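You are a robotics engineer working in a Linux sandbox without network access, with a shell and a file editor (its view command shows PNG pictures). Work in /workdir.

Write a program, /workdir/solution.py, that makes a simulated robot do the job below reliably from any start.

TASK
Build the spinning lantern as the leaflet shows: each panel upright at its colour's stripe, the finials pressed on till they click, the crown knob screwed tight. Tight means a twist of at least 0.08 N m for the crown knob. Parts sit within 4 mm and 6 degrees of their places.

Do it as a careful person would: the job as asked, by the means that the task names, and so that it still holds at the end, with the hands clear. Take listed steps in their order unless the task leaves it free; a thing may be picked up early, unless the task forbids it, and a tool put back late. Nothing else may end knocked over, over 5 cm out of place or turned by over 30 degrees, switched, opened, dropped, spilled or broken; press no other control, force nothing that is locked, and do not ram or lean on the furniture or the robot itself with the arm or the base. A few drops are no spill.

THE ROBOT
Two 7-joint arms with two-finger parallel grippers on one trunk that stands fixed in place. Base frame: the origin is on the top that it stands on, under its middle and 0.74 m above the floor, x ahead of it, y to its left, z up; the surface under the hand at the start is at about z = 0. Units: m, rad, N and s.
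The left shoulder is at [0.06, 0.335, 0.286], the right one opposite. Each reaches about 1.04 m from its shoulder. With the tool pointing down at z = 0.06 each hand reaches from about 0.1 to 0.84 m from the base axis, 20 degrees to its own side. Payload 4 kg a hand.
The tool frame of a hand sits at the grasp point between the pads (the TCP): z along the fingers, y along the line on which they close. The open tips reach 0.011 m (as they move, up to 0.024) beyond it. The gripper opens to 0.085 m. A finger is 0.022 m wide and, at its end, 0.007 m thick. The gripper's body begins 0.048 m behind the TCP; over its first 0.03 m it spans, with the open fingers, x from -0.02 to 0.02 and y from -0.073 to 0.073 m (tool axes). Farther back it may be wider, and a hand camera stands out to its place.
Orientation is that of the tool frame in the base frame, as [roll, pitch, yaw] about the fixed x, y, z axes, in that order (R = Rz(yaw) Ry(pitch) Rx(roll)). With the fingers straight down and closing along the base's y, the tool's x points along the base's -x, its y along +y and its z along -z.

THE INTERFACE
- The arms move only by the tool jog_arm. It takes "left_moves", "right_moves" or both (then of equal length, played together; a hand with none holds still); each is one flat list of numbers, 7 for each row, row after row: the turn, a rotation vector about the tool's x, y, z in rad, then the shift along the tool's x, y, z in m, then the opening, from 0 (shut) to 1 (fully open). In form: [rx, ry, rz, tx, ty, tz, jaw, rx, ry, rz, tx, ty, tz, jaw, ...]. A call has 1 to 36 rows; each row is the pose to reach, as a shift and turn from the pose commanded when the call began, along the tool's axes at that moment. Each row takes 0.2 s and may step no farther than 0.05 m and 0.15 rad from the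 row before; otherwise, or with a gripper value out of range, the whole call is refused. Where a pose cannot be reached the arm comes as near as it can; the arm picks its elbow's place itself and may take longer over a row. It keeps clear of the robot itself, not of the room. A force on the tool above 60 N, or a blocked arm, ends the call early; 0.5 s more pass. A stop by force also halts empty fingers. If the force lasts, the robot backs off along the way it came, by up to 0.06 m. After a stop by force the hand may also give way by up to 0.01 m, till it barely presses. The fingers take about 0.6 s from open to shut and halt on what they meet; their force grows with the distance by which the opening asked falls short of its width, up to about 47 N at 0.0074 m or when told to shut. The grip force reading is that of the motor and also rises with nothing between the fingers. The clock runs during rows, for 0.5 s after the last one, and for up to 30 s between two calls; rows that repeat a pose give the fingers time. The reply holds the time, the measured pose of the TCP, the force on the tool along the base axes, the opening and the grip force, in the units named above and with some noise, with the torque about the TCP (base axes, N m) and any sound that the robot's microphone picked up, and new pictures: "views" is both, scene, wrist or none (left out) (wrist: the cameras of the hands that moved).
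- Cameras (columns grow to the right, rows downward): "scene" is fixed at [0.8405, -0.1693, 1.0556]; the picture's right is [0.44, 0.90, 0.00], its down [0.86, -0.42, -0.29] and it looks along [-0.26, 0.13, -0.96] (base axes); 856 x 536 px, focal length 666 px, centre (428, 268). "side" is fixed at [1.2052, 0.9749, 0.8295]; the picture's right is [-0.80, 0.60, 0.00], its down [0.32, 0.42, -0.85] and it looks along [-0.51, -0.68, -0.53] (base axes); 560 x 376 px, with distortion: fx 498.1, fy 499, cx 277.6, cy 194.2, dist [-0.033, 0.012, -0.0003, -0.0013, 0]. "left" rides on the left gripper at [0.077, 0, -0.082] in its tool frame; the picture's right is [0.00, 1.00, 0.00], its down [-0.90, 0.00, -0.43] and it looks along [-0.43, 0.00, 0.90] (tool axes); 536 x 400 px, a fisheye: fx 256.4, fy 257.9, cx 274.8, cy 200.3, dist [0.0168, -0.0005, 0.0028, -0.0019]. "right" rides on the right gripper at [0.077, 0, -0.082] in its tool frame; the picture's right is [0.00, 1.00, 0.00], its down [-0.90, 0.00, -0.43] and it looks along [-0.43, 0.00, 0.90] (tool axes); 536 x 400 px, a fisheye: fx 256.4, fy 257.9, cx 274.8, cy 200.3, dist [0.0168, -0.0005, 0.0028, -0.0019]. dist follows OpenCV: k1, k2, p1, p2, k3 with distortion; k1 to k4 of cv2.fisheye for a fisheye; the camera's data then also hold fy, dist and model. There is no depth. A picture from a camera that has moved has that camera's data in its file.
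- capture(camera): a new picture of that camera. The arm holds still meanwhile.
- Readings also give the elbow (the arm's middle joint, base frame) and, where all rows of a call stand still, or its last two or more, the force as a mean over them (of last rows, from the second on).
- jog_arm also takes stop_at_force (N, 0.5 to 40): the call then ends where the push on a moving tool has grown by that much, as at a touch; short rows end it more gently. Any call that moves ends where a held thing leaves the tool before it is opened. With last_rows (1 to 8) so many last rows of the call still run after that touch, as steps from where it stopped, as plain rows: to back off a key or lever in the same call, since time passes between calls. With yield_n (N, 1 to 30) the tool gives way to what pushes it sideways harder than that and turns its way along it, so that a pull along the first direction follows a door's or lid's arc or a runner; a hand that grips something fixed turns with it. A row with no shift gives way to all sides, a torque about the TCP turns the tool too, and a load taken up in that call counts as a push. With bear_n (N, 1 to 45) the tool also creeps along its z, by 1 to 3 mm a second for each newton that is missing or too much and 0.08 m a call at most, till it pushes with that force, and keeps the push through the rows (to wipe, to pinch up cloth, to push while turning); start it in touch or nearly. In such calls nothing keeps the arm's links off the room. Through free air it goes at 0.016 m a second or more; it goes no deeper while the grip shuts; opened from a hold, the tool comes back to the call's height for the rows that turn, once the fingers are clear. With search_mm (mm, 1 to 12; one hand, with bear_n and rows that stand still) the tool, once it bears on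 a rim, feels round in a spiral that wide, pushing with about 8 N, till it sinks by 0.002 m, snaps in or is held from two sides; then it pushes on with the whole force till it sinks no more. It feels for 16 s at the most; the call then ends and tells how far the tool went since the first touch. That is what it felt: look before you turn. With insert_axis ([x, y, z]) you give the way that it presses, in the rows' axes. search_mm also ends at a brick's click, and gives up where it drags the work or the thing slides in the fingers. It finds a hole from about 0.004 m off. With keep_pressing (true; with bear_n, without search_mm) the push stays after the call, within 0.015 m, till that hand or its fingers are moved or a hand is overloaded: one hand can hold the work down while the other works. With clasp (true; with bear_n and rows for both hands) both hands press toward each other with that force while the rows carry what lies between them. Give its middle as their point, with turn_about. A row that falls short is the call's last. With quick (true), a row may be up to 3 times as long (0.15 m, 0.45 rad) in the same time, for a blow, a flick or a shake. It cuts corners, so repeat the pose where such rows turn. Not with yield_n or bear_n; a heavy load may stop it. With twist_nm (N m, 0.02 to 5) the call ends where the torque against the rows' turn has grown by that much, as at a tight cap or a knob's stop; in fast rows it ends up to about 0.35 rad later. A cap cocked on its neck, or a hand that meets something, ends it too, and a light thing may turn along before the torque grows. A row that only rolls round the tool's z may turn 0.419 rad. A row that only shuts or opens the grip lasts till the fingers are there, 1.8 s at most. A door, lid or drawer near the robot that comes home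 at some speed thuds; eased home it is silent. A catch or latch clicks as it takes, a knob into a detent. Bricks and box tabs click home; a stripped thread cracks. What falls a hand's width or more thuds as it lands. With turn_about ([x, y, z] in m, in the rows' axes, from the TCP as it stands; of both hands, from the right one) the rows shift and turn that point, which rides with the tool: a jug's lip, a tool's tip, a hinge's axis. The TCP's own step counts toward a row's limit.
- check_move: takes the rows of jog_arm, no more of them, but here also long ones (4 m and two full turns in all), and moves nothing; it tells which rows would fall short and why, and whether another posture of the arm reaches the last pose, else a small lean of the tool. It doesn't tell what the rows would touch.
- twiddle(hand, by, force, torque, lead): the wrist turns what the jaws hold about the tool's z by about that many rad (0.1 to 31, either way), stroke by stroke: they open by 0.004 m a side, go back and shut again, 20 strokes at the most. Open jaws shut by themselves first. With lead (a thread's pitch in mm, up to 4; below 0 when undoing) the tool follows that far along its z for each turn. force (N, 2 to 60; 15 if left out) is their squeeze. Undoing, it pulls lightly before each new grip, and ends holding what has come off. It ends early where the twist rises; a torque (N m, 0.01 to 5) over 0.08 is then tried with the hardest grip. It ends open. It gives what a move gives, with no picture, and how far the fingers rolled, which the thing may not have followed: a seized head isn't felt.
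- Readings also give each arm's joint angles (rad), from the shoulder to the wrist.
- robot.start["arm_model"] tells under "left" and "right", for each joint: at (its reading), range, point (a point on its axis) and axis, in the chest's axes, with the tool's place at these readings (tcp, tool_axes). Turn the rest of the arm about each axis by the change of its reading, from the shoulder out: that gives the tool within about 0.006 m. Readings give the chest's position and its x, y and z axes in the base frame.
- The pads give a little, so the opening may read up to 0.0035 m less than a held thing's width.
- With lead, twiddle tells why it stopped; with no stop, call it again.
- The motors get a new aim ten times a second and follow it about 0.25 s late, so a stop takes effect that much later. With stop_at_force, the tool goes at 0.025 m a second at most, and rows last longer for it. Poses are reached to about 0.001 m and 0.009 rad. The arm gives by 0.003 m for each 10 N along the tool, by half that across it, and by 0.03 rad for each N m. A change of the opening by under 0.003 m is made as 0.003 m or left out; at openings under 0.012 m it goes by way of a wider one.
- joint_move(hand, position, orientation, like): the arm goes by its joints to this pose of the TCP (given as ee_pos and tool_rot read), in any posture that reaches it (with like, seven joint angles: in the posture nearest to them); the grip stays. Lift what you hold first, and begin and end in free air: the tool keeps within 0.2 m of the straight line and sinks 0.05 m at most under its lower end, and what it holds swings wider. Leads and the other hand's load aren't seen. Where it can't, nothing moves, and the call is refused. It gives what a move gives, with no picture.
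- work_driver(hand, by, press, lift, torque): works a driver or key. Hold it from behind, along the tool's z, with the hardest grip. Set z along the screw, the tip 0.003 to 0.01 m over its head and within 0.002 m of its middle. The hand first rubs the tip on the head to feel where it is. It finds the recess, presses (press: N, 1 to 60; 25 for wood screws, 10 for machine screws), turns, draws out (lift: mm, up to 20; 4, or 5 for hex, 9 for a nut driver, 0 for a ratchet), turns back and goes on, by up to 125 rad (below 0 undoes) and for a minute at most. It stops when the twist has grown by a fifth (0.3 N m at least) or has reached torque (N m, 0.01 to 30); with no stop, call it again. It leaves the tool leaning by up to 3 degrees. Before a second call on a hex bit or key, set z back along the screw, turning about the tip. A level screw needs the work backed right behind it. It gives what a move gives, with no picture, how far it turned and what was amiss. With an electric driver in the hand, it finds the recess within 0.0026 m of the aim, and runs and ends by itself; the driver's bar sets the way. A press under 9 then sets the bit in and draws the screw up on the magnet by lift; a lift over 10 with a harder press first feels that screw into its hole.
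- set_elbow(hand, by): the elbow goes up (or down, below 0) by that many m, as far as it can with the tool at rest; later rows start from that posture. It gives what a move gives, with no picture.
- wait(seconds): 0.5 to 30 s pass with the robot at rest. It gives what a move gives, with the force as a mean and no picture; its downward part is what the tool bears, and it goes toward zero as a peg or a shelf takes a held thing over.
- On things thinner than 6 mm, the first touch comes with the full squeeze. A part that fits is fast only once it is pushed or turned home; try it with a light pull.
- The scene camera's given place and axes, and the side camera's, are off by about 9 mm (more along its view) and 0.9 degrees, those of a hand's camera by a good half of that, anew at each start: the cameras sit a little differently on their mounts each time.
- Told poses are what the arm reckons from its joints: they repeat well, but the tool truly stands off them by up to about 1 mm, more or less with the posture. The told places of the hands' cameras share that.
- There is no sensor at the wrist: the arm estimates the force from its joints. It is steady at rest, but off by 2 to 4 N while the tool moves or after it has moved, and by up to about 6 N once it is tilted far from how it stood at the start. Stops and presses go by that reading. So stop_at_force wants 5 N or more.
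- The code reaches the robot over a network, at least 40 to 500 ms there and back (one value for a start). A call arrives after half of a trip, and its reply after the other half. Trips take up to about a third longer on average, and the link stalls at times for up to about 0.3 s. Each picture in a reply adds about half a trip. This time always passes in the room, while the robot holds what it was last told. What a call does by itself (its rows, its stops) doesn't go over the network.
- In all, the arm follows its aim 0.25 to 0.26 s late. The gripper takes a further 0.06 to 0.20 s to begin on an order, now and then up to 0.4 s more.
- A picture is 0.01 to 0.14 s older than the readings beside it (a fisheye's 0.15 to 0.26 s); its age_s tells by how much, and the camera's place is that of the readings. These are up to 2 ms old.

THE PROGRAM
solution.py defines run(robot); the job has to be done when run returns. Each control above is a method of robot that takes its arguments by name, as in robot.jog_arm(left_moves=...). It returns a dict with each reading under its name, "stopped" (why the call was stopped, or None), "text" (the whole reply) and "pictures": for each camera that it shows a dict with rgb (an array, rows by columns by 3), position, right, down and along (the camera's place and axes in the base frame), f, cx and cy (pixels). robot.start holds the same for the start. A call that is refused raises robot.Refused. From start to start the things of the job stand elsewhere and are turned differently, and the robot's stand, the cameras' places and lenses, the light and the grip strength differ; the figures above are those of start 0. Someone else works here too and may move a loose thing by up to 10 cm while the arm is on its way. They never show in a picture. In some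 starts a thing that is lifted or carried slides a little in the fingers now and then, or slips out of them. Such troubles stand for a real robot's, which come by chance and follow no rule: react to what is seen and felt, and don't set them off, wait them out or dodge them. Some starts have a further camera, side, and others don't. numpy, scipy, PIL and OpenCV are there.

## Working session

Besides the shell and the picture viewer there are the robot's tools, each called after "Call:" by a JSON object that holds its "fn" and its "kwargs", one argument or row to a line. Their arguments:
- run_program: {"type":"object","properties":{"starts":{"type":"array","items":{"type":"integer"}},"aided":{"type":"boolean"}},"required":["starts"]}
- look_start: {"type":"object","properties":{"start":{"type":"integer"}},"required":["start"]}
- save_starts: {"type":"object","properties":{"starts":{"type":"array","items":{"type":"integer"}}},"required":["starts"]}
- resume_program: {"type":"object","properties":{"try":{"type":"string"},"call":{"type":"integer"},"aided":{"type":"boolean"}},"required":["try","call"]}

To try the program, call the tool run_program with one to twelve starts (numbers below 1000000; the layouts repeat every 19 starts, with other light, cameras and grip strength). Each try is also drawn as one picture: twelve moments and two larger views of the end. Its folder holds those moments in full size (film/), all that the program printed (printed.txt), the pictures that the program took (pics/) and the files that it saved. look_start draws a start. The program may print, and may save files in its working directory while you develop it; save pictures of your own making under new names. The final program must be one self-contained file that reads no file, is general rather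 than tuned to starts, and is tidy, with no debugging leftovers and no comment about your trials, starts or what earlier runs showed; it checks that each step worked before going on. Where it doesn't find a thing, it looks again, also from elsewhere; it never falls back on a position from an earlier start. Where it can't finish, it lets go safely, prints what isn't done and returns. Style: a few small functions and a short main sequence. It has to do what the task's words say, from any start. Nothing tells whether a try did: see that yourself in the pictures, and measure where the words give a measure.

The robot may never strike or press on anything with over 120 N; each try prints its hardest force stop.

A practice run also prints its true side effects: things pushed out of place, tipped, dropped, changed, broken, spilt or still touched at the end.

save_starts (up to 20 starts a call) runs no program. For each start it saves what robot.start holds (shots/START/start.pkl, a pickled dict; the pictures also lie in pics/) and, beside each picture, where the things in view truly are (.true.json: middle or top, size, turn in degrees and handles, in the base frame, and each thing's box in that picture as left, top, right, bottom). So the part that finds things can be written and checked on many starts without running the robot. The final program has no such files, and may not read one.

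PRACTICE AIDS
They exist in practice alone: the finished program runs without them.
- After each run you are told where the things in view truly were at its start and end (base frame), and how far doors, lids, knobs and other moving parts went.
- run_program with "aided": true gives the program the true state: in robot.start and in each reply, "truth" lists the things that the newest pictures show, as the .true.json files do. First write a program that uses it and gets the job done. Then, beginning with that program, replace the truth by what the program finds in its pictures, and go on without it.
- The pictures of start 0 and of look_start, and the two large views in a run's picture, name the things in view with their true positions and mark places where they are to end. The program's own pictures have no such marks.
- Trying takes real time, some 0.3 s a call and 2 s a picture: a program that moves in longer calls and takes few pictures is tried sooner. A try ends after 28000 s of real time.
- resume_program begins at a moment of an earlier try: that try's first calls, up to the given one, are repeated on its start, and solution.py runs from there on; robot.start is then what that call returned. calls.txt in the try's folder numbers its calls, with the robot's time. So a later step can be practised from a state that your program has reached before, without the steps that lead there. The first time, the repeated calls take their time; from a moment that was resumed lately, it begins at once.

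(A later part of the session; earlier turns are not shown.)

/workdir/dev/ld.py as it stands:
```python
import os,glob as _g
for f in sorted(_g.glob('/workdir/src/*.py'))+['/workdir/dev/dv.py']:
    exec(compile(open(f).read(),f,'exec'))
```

```bash
cd /workdir; ls; ls dev src; wc -l src/*; cat dev/build.sh; cat dev/mock.py
```

```text
__pycache__
dev
pics
runs
shots
solution.py
src
start0
dev:
base0.py
build.sh
cal.pkl
collect.py
corr0.pkl
crop.py
dbg.py
digest.sh
dv.py
ld.py
mock.py
mont.py
resume.sh
seg.sh
show.py
slides.py
src_008
src_012
src_014
src_016
src_016b
src_025
src_025b
src_026
sum.sh
tset.py
v0.py
vane.py
x_dragtest.py
x_drop.py
x_fall.py

src:
a_geom.py
b_parts.py
c_vision.py
c_zfind.py
d_arm.py
e_bench.py
f_plan.py
g_job.py
  134 src/a_geom.py
   69 src/b_parts.py
  174 src/c_vision.py
  211 src/c_zfind.py
  171 src/d_arm.py
  270 src/e_bench.py
  252 src/f_plan.py
  503 src/g_job.py
 1784 total
12:10 added review (refit loose parts in look_for), watcher squint/facing, x prior .4 for racked, hold lost -> regrip. Test: resume 026_start69 367 (finial against knob), 026_start72 319 (panel swung 53 deg)
#!/bin/bash
# usage: build.sh [extra files appended] ; build.sh final
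cd /workdir
if [ "$1" = final ]; then cat src/*.py | grep -v '#DBG$' > solution.py; else cat src/*.py "$@" > solution.py; fi
python3 -m py_compile solution.py && wc -l solution.py
# kinematic mock for catching Python errors and timing the planners: mock.py rundir step [nsteps]
import os,sys,pickle,time
os.makedirs('/tmp/mock',exist_ok=True); os.system('rm -f /tmp/mock/*')
exec(open('/workdir/dev/ld.py').read())
d=rundir(sys.argv[1]); step=int(sys.argv[2]); n=int(sys.argv[3]) if len(sys.argv)>3 else 99
os.chdir('/tmp/mock'); exec(open('/workdir/dev/dbg.py').read())
class Mock:
    class Refused(Exception): pass
    def __init__(s):
        s.start=pickle.load(open('/workdir/shots/0/start.pkl','rb')); s.r={k:v for k,v in s.start.items()}; s.r['stopped']=None; s.r['text']=''; s.t=0
    def arm(s,h): return next(a for a in B.arms if a.name==h)
    def put(s,h,p):
        s.r[h+'_ee_pos']=p[:3,3].copy(); s.r[h+'_tool_rot']=Rotation.from_matrix(p[:3,:3]).as_euler('xyz')
    def jog_arm(s,**k):
        h='left' if 'left_moves' in k else 'right'; rows=np.array(k[h+'_moves']).reshape(-1,7); a=s.arm(h)
        assert len(rows)<=36
        P=[np.eye(4)]+[from_six(r[[3,4,5,0,1,2]]) for r in rows]
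        for p,q in zip(P,P[1:]):
            e=to_six(inv(p)@q); assert np.linalg.norm(e[:3])<=.0501 and np.linalg.norm(e[3:])<=.1501,e
        p=a.aim@P[-1]; s.r['stopped']=None; s.r['heard']=None
        if 'stop_at_force' in k and a.load: p=raised(p,.007); s.r['stopped']='touch'
        if k.get('stop_at_force',0)>10: s.r['heard']='snap'; p=a.aim; s.r['stopped']='touch'
        s.put(h,p); s.r['time']+=.2*len(rows)+.7
        w=W[0]; op=rows[-1,6]*WIDEST
        s.r[h+'_finger_gap']=max(op,w); s.r[h+'_gripper_force']=30 if op<w else 0
        return dict(s.r)
    def capture(s,camera): return dict(pictures=s.r['pictures'],stopped=None,text='')
    def twiddle(s,hand,**k):
        s.put(hand,raised(s.arm(hand).aim,-.0057)); return dict(s.r,stopped='torque',**{'fingers rolled':30})
    def set_elbow(s,**k): return dict(s.r,stopped=None)
W=[0]
R=Mock(); B=Bench(Counted(R)); st0=pickle.loads(zlib.decompress(open(d+'/state%02d.pkz'%step,'rb').read()))
for a in st0['arms']: a['bound']=a.get('bound',-0.5)
restore(B,st0)
for a in B.arms: R.put(a.name,a.aim); a.readings.update(R.r)
_fit=fit
def fit(views,solids,start,*a,**k):
    f=_fit(views,solids,start,*a,**k); return Fit(start,.9,200)
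_pick=pick
def pick(b,part,goal):
    W[0]=part.width; return _pick(b,part,goal)
_pw=plan_watch
def plan_watch(w,hands,t):
    p=_pw(w,hands,t); print('   watch',w.name,(p[:3,3]*1e3).round(),'strain %.2f room %.0f along %.2f'%(w.strain(p),1e3*min(apart(p,h) for h in hands),abs(unit(p[:2,3]-t[:2])@hands[-1][:2,1])),'wrist y %.2f'%apply(p,(0,0,-WRIST))[1]); return p
def keep(H,v): v.n=0
def note_fit(*a): pass
for seat in [s for s in B.seats if s.thing is None][:n]:
    t0=time.process_time(); t1=R.r['time']; mount(B,seat); print(seat.part.name,'cpu %.1f sim %.0f'%(time.process_time()-t0,R.r['time']-t1))
B.park()
```

```bash
cd /workdir; cat src/e_bench.py src/f_plan.py
```

```text
# ---------------------------------------------------------------- the bench

FIELD = np.array([[0.1, -0.7], [0.9, 0.8]])
BOARD = 8 * MM
HAND_SKIN = skin(HAND, 9 * MM)
SLOTS = [block(None, (-130, 130), (-65, 195), (0, 8))] + [block(None, (x - 8, x + 8), (-38, 38), (0, 30)) for x in (-87, -29, 29, 87)]
TRAY = [block(None, (-130, 130), (-15, 15), (0, 26)), block(None, (-130, 130), (15, 229), (0, 8))]
ON_TRAY = (POST, SPINDLE, ROOF, FINIAL, KNOB)
ROOM = 0.04  # between the two hands
LOOSE = 25 * MM  # a loose part may have been moved to anywhere, so nothing travels lower than over this height


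class Trouble(Exception):
    """A step that can't be finished."""


def cells(points):
    return tuple(((points[:, :2].clip(*FIELD) - FIELD[0]) / CELL).round().astype(int).T)


def survey_poses(arm):
    near, far = (0.22, 0.44) if arm.side > 0 else (-0.12, -0.32)
    return [hand_pose((x, y, 0.22), np.pi) for x, y in ((0.64, near), (0.5, near), (0.5, far), (0.64, far))]


def half_table(arm):
    return TABLE.clip((0, -0.05), None) if arm.side > 0 else TABLE.clip(None, (1, 0.15))


def levelled(panel):
    """The pose of a panel that lies nearly flat, made quite so."""
    normal = panel.pose[:3, 0] * np.sign(panel.pose[2, 0])
    return shift(*panel.middle) @ turn(*np.cross(normal, UP)) @ shift(*-panel.middle) @ panel.pose


def rested(part, pose):
    """The pose, set down on the table or on a board if it is nearly there."""
    if part.flat and abs(pose[2, 0]) > np.cos(2.5 * DEG):
        pose = levelled(Thing(part, pose))
    lowest = apply(pose, part.bulk.points)[:, 2].min()
    error = lowest - (BOARD if lowest > BOARD / 2 else 0)
    return pose if abs(error) > 3 * MM or (part.racked and not is_tumbled(part, pose)) else raised(pose, -error)


def stairs(line, levels, step):
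    """Corners that keep a line of poses above its levels; they rise by about a step at a time."""
    levels = np.maximum.accumulate(levels)
    treads, corners = (levels[-1] - levels) // step, []
    for tread in np.unique(treads)[::-1]:
        first, last = np.flatnonzero(treads == tread)[[0, -1]]
        corners += [raised(pose, max(0, levels[last] - pose[2, 3])) for pose in (line[max(first - 1, 0)], line[last])]
    return corners


def row_pose(things):
    """The middle and the direction of a row of things that runs away from the robot."""
    row = np.array([thing.pose[:2, 3] for thing in things])
    along = np.linalg.svd(row - row.mean(0))[2][0]
    return shift(*(row.min(0) + row.max(0)) / 2) @ turn(z=np.arctan(along[1] / along[0]))


class Bench:
    """The arms and all that stands before them.

    doubtful are parts that may be in their seats, blocked the poses that a hand could not get down to,
    and snags the directions in which a fallen part would not be dragged."""

    def __init__(self, robot):
        readings = dict(robot.start)
        self.robot, self.arms = robot, [Arm(robot, name, readings) for name in ("right", "left")]
        self.plinth, self.board, self.loose, self.built = None, None, [], []
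        self.doubtful, self.blocked, self.snags = [], [], []
        # The leaflet leans back from the near edge of the work.
        x = np.arange(FIELD[0, 0], FIELD[1, 0] + CELL, CELL)
        self.ground = np.tile(np.interp(x, (0.27, 0.405), (0.28, 0))[:, None], cells(FIELD)[1][1] + 1).astype(np.float32)

    def other(self, arm):
        return self.arms[arm.side < 0]

    @property
    def carrier(self):
        return next(arm for arm in self.arms if arm.load)

    def near(self, thing):
        """The things that may hide a thing."""
        return [other for other in self.built[1:] + self.loose if other is not thing and np.linalg.norm(other.middle - thing.middle) < 0.17]

    def move_lantern(self, pose):
        change = pose @ inv(self.plinth.pose)
        for thing in self.built + self.doubtful:
            thing.pose = change @ thing.pose

    def add_fixture(self, solids, pose):
        points = apply(pose, skin(solids, CELL / 2))
        np.maximum.at(self.ground, cells(points), points[:, 2])

    def relief(self, margin, without=()):
        """The height of everything over each spot, widened by the margin. Till they are found, parts may stand anywhere."""
        heights = np.maximum(self.ground, 0 if self.built else 0.155)
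        for thing in self.loose + self.built + self.doubtful:
            if thing not in without:
                np.maximum.at(heights, cells(thing.skin), thing.skin[:, 2])
        size = 2 * round(margin / CELL) + 1
        return cv2.dilate(heights, cv2.getStructuringElement(cv2.MORPH_ELLIPSE, (size, size)))

    def way(self, arm, goal):
        """Corners up, across and down to the goal, or to as near over it as is safe, even for a load that has slid in the fingers.

        A load is raised only where it has to be. The hand straightens and draws in on the way if the direct one strains the arm."""
        relief = np.maximum(self.relief(14 * MM), LOOSE)
        body = np.vstack([HAND_SKIN, skin(fingers(arm.gap)), skin(fingers(arm.opening))])
        droop = np.zeros(len(body))
        if arm.load:
            depth = arm.held.skin[:, 2].max() - apply(arm.pose, skin(fingers(arm.gap)))[:, 2].min()
            body, droop = np.vstack([body, arm.load.skin]), np.r_[droop, np.full(len(arm.load.skin), 0.7 * depth)]

        def safe_level(pose):
            points = apply(pose, body)
            return 14 * MM + pose[2, 3] + np.max(relief[cells(points)] + droop - points[:, 2])

        goal = raised(goal, max(0, safe_level(goal) - goal[2, 3]))
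        direct = arm.path(arm.aim, goal, 0.015)
        first, middle, last = (upright(pose) for pose in (arm.aim, direct[len(direct) // 2], goal))
        detours = [[middle], [first], [last], [first, last]]
        ways = []
        for vias in [[]] + detours + [[arm.drawn_in(via, 0.05) for via in vias] for vias in detours]:
            corners = [arm.aim]
            for end in (*vias, goal):
                end = raised(end, min(0, (corners[-1] - end)[2, 3])) if arm.load else end
                line = [corners[-1]] + arm.path(corners[-1], end, 0.015)
                corners += stairs(line, [safe_level(pose) for pose in line], 0.03 if arm.load else 1)
            corners = [corner for corner, after in zip(corners, corners[1:] + [goal]) if not np.allclose(corner, after) and corner is not arm.aim] + [goal]
            ways.append((max(0.3, *map(arm.strain, arm.through(corners, 0.03))) + 0.1 * len(vias), corners))
            if ways[-1][0] < 0.45:
                break
        return min(ways, key=lambda way: way[0])[1]

    def travel(self, arm, goal):
        """Takes a hand to the goal; the other one first goes to rest if it is in the way."""
        other = self.other(arm)
        for attempt in range(3):
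            corners = self.way(arm, goal)
            crowded = attempt or min(apart(pose, other.aim) for pose in arm.through(corners, 0.03)) < ROOM
            if crowded and goal is not arm.rest and not other.load:
                self.travel(other, other.rest)
            if arm.move(*corners) or (arm.load and not arm.holds()):
                return
            arm.move(raised(arm.aim, 0.02))
            arm.move(arm.drawn_in(arm.aim, 0.03 * (arm.strain(arm.aim) > 1)))
        raise Trouble(f"the {arm.name} arm's way is blocked")

    def park(self):
        for arm in self.arms:
            self.travel(arm, arm.rest)

    def snap(self, arm):
        """A hand's picture, with the other hand marked as hiding what is behind it."""
        view, other = arm.snap(), self.other(arm)
        view.hands.append((HAND + fingers(other.gap), other.pose))
        return view

    def look_from(self, arm, poses):
        views = []
        for pose in poses:
            self.travel(arm, pose)
            views.append(arm.snap())
        return views

    def calibrate(self, arm, seed):
        """Looks at the plinth from all round and at the arm's side of the table, and fits the plinth and the hand camera's seat.

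        Gives the views, or none if the plinth is not near the seed."""
        ring = [hand_pose(seed[:3, 3] + (0, 0, height), yaw * DEG * arm.side) @ shift(x=-back)
                for yaw, height, back in ((25, 0.26, 0), (100, 0.22, 0.02), (265, 0.22, 0.02), (180, 0.2, 0.04))]
        views = self.look_from(arm, ring)
        starts = likely_places(views, PLINTH, around(seed[:3, 3], 0.14), 1)
        found = refit(views, PLINTH, starts[0], (14, 12, 8, 6)) if starts else None
        if not found or np.linalg.norm((found.pose - seed)[:2, 3]) > 0.03:
            return self.calibrate(arm, found.pose) if found and found.support > 0.15 else []
        arm.move(raised(ring[-1], -0.09))
        views.append(arm.snap())
        arm.move(ring[-1])
        views += self.look_from(arm, survey_poses(arm))
        found, camera = fit_camera(views, found.pose)
        log('calibrated', arm.name, s6(found.pose), found.support, s6(inv(MOUNT) @ camera))  #DBG
        if found.support < 0.6:
            return []
        self.plinth, arm.camera = Thing(PLINTH, found.pose), camera
        return views

    def survey(self):
        """Finds the plinth and the loose parts."""
        self.park()
        picture = self.robot.capture(camera="scene")["pictures"]["scene"]
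        camera = np.vstack([np.array([picture[key] for key in ("right", "down", "along", "position")]).T, (0, 0, 0, 1)])
        seeds, views = likely_places([View(picture, camera)], PLINTH, TABLE, 3), {}
        for arm in self.arms:
            views[arm] = next(filter(None, (self.calibrate(arm, seed) for seed in seeds)), None)
            if not views[arm]:
                raise Trouble("the plinth was not found")
            seeds = [self.plinth.pose] + seeds
        self.built = [self.plinth]
        for part in KIT:
            for arm in self.arms_for(part):
                self.note(search, part, views[arm], half_table(arm))
        for part in (POST, SPINDLE, *PANELS.values()):
            if self.missing(part):
                self.look_for(part)
        self.add_racks()

    def arms_for(self, part):
        return self.arms[::-1] if part in ON_TRAY else self.arms

    def add_racks(self):
        """The panels stand in slots on a board, with a cabinet beyond them, and the posts squarely in a row along the edge of a tray."""
        panels, posts = ([thing for thing in self.loose if thing.part in kinds] for kinds in (PANELS.values(), (POST, SPINDLE)))
        if len(panels) < 3 or len(posts) < 3:
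            raise Trouble("the panels and posts were not found")
        self.board, tray = row_pose(panels), row_pose(posts)
        self.add_fixture(SLOTS, self.board)
        self.add_fixture(TRAY, tray)
        for arm in self.arms:
            arm.bound = self.board[1, 3] - 0.18
        for thing in posts:
            thing.pose = thing.pose @ turn(z=yaw_of(inv(thing.pose) @ tray) * (thing.part is POST))

    def missing(self, part):
        return KIT[part] - sum(thing.part is part for thing in self.loose + self.built)

    def note(self, finder, part, views, zone):
        """Adds the missing parts of a kind that a finder makes out in the zone, and gives them."""
        count = self.missing(part)
        things = finder(views, part, zone, self.loose + self.built, count) if count else []
        for thing in things:
            log('found', part.name, s6(thing.pose), round(getattr(thing, 'support', 0), 2))  #DBG
            thing.pose = rested(part, thing.pose)
        self.loose += things
        return things

    def review(self, views):
        """Follows the loose parts that a falling one may have pushed aside."""
        for thing in (thing for thing in self.loose if not thing.part.racked):
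            found = refit(views, thing.part, thing.pose, (12, 9, 6, 4, 3, 2))
            if found.support > 0.6 and found.count > 40:
                log('   review', thing.part.name, '%.2f/%d' % (found.support, found.count), (Thing(thing.part, found.pose).middle - thing.middle) * 1e3)  #DBG
                thing.pose, thing.views = rested(thing.part, found.pose), list(views)

    def look_for(self, part, point=None):
        """Searches for missing parts of a kind, round a point, if there is one, and then all over the table; gives those it finds.

        A part that has left its rack has most likely tumbled; for the others that is thought of last."""
        stations = [(arm, survey_poses(arm), half_table(arm)) for arm in self.arms_for(part)]
        if point is not None:
            spots = [np.r_[point[:2] + step, 0.21].clip((0.47, self.arms[0].bound + 0.05, 0), (0.66, 0.5, 1))
                     for step in ((-0.06, -0.05), (-0.06, 0.05), (0.02, 0))]
            arm = self.arms[int(point[1] > self.plinth.pose[1, 3])]
            stations.insert(0, (arm, [hand_pose(spot, np.pi) for spot in spots], around(point, 0.17).clip(*TABLE)))
        untried = []
        for arm, poses, zone in stations:
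            views = self.look_from(arm, poses)
            self.review(views)
            untried.append((views, zone))
            things = self.note(search, part, views, zone)
            if not things and part.racked and self.board is not None:
                things = self.note(search_tumbled, part, *untried.pop())
            if things:
                return things
        return next(filter(None, (self.note(search_tumbled, part, *looks) for looks in untried if self.board is not None)), [])


# ---------------------------------------------------------------- planning a grip

PAD = 11 * MM  # half a finger's width
PINCH = 8 * MM  # from the finger tips to the middle of the grip
PLAY = 12 * MM  # by which the fingers open wider than a part
CROWDING = {0: 10, 2 * MM: 6, 4 * MM: 1.5, 8 * MM: 0.5, 14 * MM: 0.15}  # the cost of coming so near to another thing
AWKWARD = 8  # the cost from which a grip is not worth having
CARRY = 0.17  # the height at which a part passes over all others
BACK_OFF = 0.09  # how far a hand stands back before and after a part changes hands
ROCK = 18 * DEG  # from this tilt a small round part rocks onto its foot by itself


class Grip:
    """A hand's pose in a part's frame, the span of the part between its fingers, and what speaks against it.

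    Where shutting the fingers swings the part into line, hold is the hand's pose in its frame afterwards."""

    def __init__(self, pose, span, cost=0.0, opening=None, hold=None):
        self.pose, self.span, self.cost = pose, span, cost
        self.opening, self.hold = opening or span + PLAY, pose if hold is None else hold


class Plan:
    """Which arm takes a thing with which grip, and the thing's pose at the goal."""

    def __init__(self, cost, arm, thing, grip, goal=None):
        self.cost, self.arm, self.thing, self.grip, self.goal = cost, arm, thing, grip, goal


def cheapest(plans):
    return min(plans, key=lambda plan: plan.cost, default=None)


@cache
def hand_skin(opening):
    """Points on a hand that is open by so many mm, and the headroom that each of them needs."""
    points = skin(fingers(opening * MM), 4 * MM)
    return np.vstack([HAND_SKIN, points]), np.repeat([20 * MM, -0.5 * MM], [len(HAND_SKIN), len(points)])


class Rating:
    """Rates a hand's pose by the strain on the arm and by how near the open hand comes to other things.

    carry is the height to which the thing is lifted; at CARRY it is on its way to its seat.
    Behind a panel's seat there is just room for a finger, so the drum and its wheel don't count there."""

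    def __init__(self, bench, thing, carry):
        passed = [thing] + [other for other in bench.built if other.part in (DRUM, VANE) and thing.part.flat and carry == CARRY]
        self.reliefs, self.carry = [(bench.relief(margin, passed), cost) for margin, cost in CROWDING.items()], carry
        self.blocked = bench.blocked

    def __call__(self, arm, pose, grip):
        hand = pose @ grip.pose
        strain = max(arm.strain(hand), arm.strain(raised(hand, max(0, self.carry - pose[2, 3]))))
        if strain > 20 or hand[2, 2] > 0.2:
            return strain + 30
        body, headroom = hand_skin(round(grip.opening / MM))
        points = apply(hand, body)
        spots, heights = cells(points), points[:, 2] - headroom
        repeats = sum(np.linalg.norm((hand - old)[:3, 3]) < 0.02 and abs(hand[:3, 1] @ old[:3, 1]) > 0.95 for old in self.blocked)
        return strain + 3 * abs(hand[2, 1]) + 4 * repeats + sum(cost for relief, cost in self.reliefs if np.any(relief[spots] > heights))


def crossing(arm, pose):
    """The cost of reaching over to the other arm's side."""
    return np.interp(pose[1, 3] * arm.side, (-0.45, -0.3, 0, 0.1), (10, 2, 0.2, 0))


def from_tips(tips, gap):
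    """The pose of a hand that is open by the gap and points down the z of a frame between its finger tips."""
    return tips @ DOWN @ shift(z=-finger_reach(gap))


def grip_sets(part):
    """The proper grips, leaning about the line on which the fingers close, as lists that differ in their yaw alone. A deep grip is the safer one."""
    yaws = np.array([90, 270] if part.flat else range(0, 360, 90 if part is POST else 15)) * DEG
    for lean in np.array([0] if part is KNOB else [0, 10, -10, 20, -20, 30, -30, 40, -40]) * DEG:
        for aside, higher in product((21 * MM, -21 * MM), (0, 7 * MM, 19 * MM)) if part.flat else [(0, 0)]:
            tips = shift(aside - PINCH * np.sin(lean), 0, part.tips + higher + PAD * abs(np.sin(lean))) @ turn(y=lean)
            cost = (lean / (30 * DEG)) ** 2 * (1.3 if lean > 0 else 1) + 60 * higher
            yield yaws, [Grip(from_tips(turn(z=yaw) @ tips, part.width), part.width, cost) for yaw in yaws]


def plan_carry(bench, thing, goal):
    """The easiest way to bring a standing thing to the goal, or to a pose that looks the same."""
    rate, period, plans = Rating(bench, thing, CARRY), thing.part.period, []
    for arm, (yaws, grips) in product(bench.arms, grip_sets(thing.part)):
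        cost = grips[0].cost + crossing(arm, thing.pose)
        if not plans or cost < cheapest(plans).cost:
            take, put = (np.array([rate(arm, pose, grip) for grip in grips]) for pose in (thing.pose, goal))
            turns = yaws - yaws[:, None]
            costs = take[:, None] + put + (1000 * np.abs(wrap(turns, period)) if period else 0)
            first, last = np.unravel_index(costs.argmin(), costs.shape)
            plans.append(Plan(cost + costs.min(), arm, thing, grips[first], goal @ turn(z=turns[first, last])))
    return cheapest(plans)


def plan_watch(watcher, hands, target, load):
    """A pose from which a hand's camera sees a target and the other hand's load, best along the line on which that one's fingers close."""
    options = []
    for bearing, distance, height, side in product(np.arange(30, 151, 15) * DEG * watcher.side, (0.2, 0.24, 0.28), (0.15, 0.22), (1, -1)):
        out, height = np.array([np.cos(bearing), np.sin(bearing), 0]), height + max(0, 0.12 - target[2])
        for squint in np.array([33, 22, 11]) * DEG:
            roll = turn(x=side * (np.arctan2(distance, height) - squint))
            pose = hand_pose(target + out * distance + UP * height, bearing - side * np.pi / 2) @ roll @ shift(-0.037, 0, 0.0815)
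            camera = pose @ watcher.camera
            ray = unit(load.middle - camera[:3, 3])
            sight = np.interp(np.arccos(ray @ camera[:3, 2]) / DEG, (35, 50, 65), (0, 0.3, 1.5)) + np.interp(abs(ray @ hands[0][:3, 1]), (0.25, 0.5, 0.8), (4, 1, 0))
            options.append((watcher.strain(pose) + sight + 5 * np.hypot(distance, height) + np.interp(pose[0, 3], (0.33, 0.38), (5, 0)), pose))
    return min(options, key=lambda option: option[0] + np.interp(min(apart(option[1], hand) for hand in hands), (ROOM, 1.5 * ROOM), (20, 0)))[1]


# ---------------------------------------------------------------- planning for round parts that lie

def belly_down(pose):
    """A round part's pose, turned about its axis so that its x points up."""
    return pose @ turn(z=np.arctan2(pose[2, 1], pose[2, 0]))


def lying_grips(part, tilts, edges, cost=0.0):
    """Grips on a lying part, in its belly-down frame, with the wrist tilted toward its tip and the fingers' edge so far from its foot."""
    for (tilt, edge), flip in product(zip(tilts, edges), QUARTERS[::2]):
        tips = shift(PAD * abs(np.sin(tilt)) - 7 * MM, 0, edge + PAD * np.cos(tilt)) @ turn(y=np.pi / 2 - tilt) @ flip
        yield Grip(from_tips(tips, part.width), part.width, cost)


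def crosswise_grips(part):
    """Narrow grips from above on a lying part, at any angle to it, for where there is no room at its sides."""
    for yaw, aside in product(range(0, 360, 15), (0, 6 * MM, -6 * MM)):
        tips = shift(-7 * MM, 0, part.slices[0]) @ turn(y=np.pi / 2) @ turn(z=yaw * DEG)
        across = apply(inv(tips), part.bulk.points)[:, 1]
        span, cost = np.ptp(across), 4.5 + abs(np.sin(2 * yaw * DEG)) + 60 * abs(aside)
        yield Grip(from_tips(tips @ shift(aside, across.min() + span / 2), span), span, cost, span + 7 * MM)


def free_spots(bench, thing):
    """The nearest places on the boards with room for a part, else the place under it."""
    relief = bench.relief(24 * MM + thing.part.size.max() / 2, [thing])
    spots = np.array([(x, y, BOARD) for x in np.arange(0.46, 0.66, 0.03) for y in np.arange(-0.4, 0.55, 0.03)])
    spots = spots[(relief[cells(spots)] < BOARD + MM) & (cv2.erode(bench.ground, np.ones((25, 25)))[cells(spots)] > BOARD - MM)]
    spots = spots[np.linalg.norm(spots - thing.middle, axis=1).argsort()[:12]]
    return [shift(*spot) for spot in spots] or [shift(*thing.middle[:2], bench.relief(2 * MM, [thing])[cells(thing.skin)].max())]


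def plan_stand(bench, thing):
    """The easiest way to set a lying round part on its foot, or else to lay it down where that can be done."""
    part, rate, plans = thing.part, Rating(bench, thing, 0.05), []
    spots = free_spots(bench, thing)
    tipped = shift(x=-part.width / 2) @ turn(y=-ROCK) @ shift(x=part.width / 2)
    standing = [spot @ turn(z=yaw * DEG) @ tipped for spot in spots for yaw in range(0, 360, 30)]
    lying = [spot @ shift(z=part.width / 2) @ turn(z=-np.pi / 2) @ turn(y=-np.pi / 2) for spot in spots]
    tilts = np.array([22, 30, 38, 46]) * DEG
    edges = (2 * MM - (part.width / 2 - 7 * MM + 2 * PAD * np.sin(tilts)) * np.sin(ROCK)) / np.cos(ROCK)
    options = [(lying_grips(part, tilts, edges), standing), (crosswise_grips(part), lying)]
    options += [(lying_grips(part, np.arange(-30, 31, 15) * DEG, [edge] * 5, 2.5 + 100 * edge), lying) for edge in (-3 * MM, 2 * MM, 6 * MM)]
    for grips, goals in options:
        takes = [(grip.cost + crossing(arm, thing.pose) + rate(arm, thing.pose, grip), arm, grip) for grip, arm in product(grips, bench.arms)]
        for take, arm, grip in sorted(takes, key=lambda take: take[0])[:4]:
            plans += [Plan(take + crossing(arm, goal) + rate(arm, goal, grip), arm, thing, grip, goal) for goal in goals]
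    return cheapest(plans)


# ---------------------------------------------------------------- planning for long parts that have fallen

def edge_grips(thing, slants):
    """Grips on a panel's edges. At a slant, one finger reaches under the edge and the other meets the upper face."""
    part = thing.part
    middle = QUARTERS[0 if thing.pose[2, 0] > 0 else 2] @ shift(z=part.size[2] / 2)
    for way, along, slant, depth, flip in product(range(4), (0, 30, -30), slants, np.array([3.8, 6, 9, 14, 25]) * MM, QUARTERS[1::2]):
        edge = middle @ turn(x=way * np.pi / 2) @ shift(0, along * MM, part.size[2 - way % 2] / 2)
        hold = from_tips(edge @ shift(z=-depth) @ flip, part.width)
        cost = (0, 0.7, 1.4, 0.7)[way] + abs(along) / 100 + 0.008 / depth + (slant / (55 * DEG)) ** 2
        spare = min(depth / 2, 4 * MM)
        opening = spare + (part.width + 3 * MM + depth * np.sin(slant)) / np.cos(slant)
        tips = edge @ shift(x=-part.width / 2) @ turn(y=slant) @ shift(opening / 2 - spare, 0, -depth) @ flip
        if opening < 0.056:
            yield Grip(from_tips(tips, opening), part.width, cost, opening, hold) if slant else Grip(hold, part.width, cost)


def rod_grips(part):
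    """Grips across the thick stretch of a post or spindle, with the fingers' corners so far past its axis."""
    span, heights, turns = (part.width, (55, 40, 70), 4) if part is POST else (10 * MM, (36, 24), 12)
    for yaw, lean, height, past in product(range(turns), (90, 70, 110, 50, 130), heights, np.array([4, 7.5, 14]) * MM):
        for sign in (1, -1):
            slope = sign * lean * DEG
            tips = turn(z=2 * np.pi * yaw / turns) @ shift(sign * (PAD * abs(np.cos(slope)) - past), 0, height * MM) @ turn(y=slope)
            yield Grip(from_tips(tips, span), span, 0.7 + 2 * np.cos(slope) ** 2 + abs(height - heights[0]) / 40 + 0.004 / past)


def makeshift_grips(thing, slants=(0,)):
    """All the grips that hold a long part, whether or not it can be fitted with them."""
    proper = [grip for _, grips in grip_sets(thing.part) for grip in grips]
    return proper + list(edge_grips(thing, np.array(slants) * DEG) if thing.part.flat else rod_grips(thing.part))


def plan_salvage(bench, thing, pose):
    """The easiest grip on a fallen part that lies at the pose."""
    rate, grips = Rating(bench, thing, 0.12), makeshift_grips(Thing(thing.part, pose), (0, 25, 40, 50, 57))
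    return cheapest(Plan(grip.cost + crossing(arm, pose) + rate(arm, pose, grip), arm, thing, grip) for grip, arm in product(grips, bench.arms))


def plan_drag(bench, thing):
    """How to drag a panel that lies flat, by a finger on its middle, till an edge stands out where it can be gripped."""
    relief, firm = bench.relief(4 * MM, [thing]), cv2.erode(bench.ground, np.ones((13, 13)))
    rate, plans = Rating(bench, thing, 0), []
    for bearing, distance in product(np.arange(0, 360, 45) * DEG, np.arange(0.025, 0.19, 0.025)):
        step = apply(turn(z=bearing), (distance, 0, 0))
        swept = np.vstack([thing.skin + share * step for share in np.linspace(0, 1, 8)])
        swept = swept[thing.part.bulk.distance(apply(inv(thing.pose), swept)) > 5 * MM]
        height = firm[cells(np.array([thing.middle + step]))][0]
        goal = shift(*step[:2], height + thing.part.width / 2 - thing.middle[2]) @ levelled(thing)
        overhang = np.mean(bench.ground[cells(apply(goal, thing.part.skin))] < height - 6 * MM)
        if overhang > 0.1 and np.all(relief[cells(swept)] < swept[:, 2] + 3 * MM):
            cost = plan_salvage(bench, thing, goal).cost + 8 * distance + 6 * sum(unit(step) @ snag > 0.9 for snag in bench.snags)
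            for arm, yaw in product(bench.arms, range(0, 360, 45)):
                grip = Grip(inv(thing.pose) @ from_tips(shift(*thing.middle + UP * thing.part.width / 2) @ turn(z=yaw * DEG), 0), 0, opening=MM)
                ease = max(rate(arm, pose, grip) for pose in (thing.pose, shift(*step) @ thing.pose))
                plans.append(Plan(cost + ease + crossing(arm, goal), arm, thing, grip, goal))
    return cheapest(plans)


def plan_fitting(bench, arm, goal):
    """How well the part in a hand can be brought to the goal as it is held."""
    part, grip, rate = arm.load.part, Grip(inv(arm.load.pose), arm.span), Rating(bench, arm.held, CARRY)
    depth = part.size[2] - apply(grip.pose, (0, 0, finger_reach(arm.span)))[2]
    cost = AWKWARD * (depth < 12 * MM or tilt_of(grip.pose @ DOWN) > 43 * DEG)
    goals = [goal @ turn(z=yaw) for yaw in np.arange(0, 6.2, part.period or 15 * DEG)]
    return cheapest(Plan(cost + rate(arm, goal, grip), arm, arm.held, grip, goal) for goal in goals)


def plan_handover(bench, giver, goal, meetings=None):
    """The other hand's grip on a held part, if it can be one that suits the goal, and the part's pose as it changes hands."""
    taker, held, rate = bench.other(giver), giver.held, Rating(bench, giver.held, 0)
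    own, at_goal = Grip(inv(giver.load.pose), giver.span), Rating(bench, held, CARRY)
    options = [(AWKWARD + grip.cost, grip) for grip in makeshift_grips(held)]
    for _, grips in grip_sets(held.part):
        ease = min(at_goal(taker, goal, grip) for grip in grips)
        options += [(ease + grip.cost, grip) for grip in grips]
    fist = cKDTree(apply(own.pose, hand_skin(round(own.opening / MM))[0]))
    roomy = (option for option in sorted(options, key=lambda option: option[0])
             if fist.query(apply(option[1].pose, hand_skin(round(option[1].opening / MM))[0]), distance_upper_bound=12 * MM)[0].min() > 12 * MM)
    meetings = meetings or [shift(0.52, bench.board[1, 3] + aside, 0.25) @ turn(x=-giver.side * lean * DEG) @ turn(z=yaw * DEG) @ DOWN @ giver.load.pose
                            for aside, lean, yaw in product((0.15, 0.25, 0.35), (15, 45, 75), range(0, 360, 45))]

    def effort(arm, pose, grip):
        hand = pose @ grip.pose
        return rate(arm, pose, grip) + arm.strain(hand @ shift(z=-BACK_OFF)) + 3 * max(0, hand[1, 2] * arm.side + 0.3) * (arm is taker)

    offers = [(effort(giver, pose, own), pose) for pose in meetings]
    return cheapest(Plan(cost + offer + effort(taker, pose, grip), taker, held, grip, pose) for cost, grip in islice(roomy, 60) for offer, pose in offers)
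```

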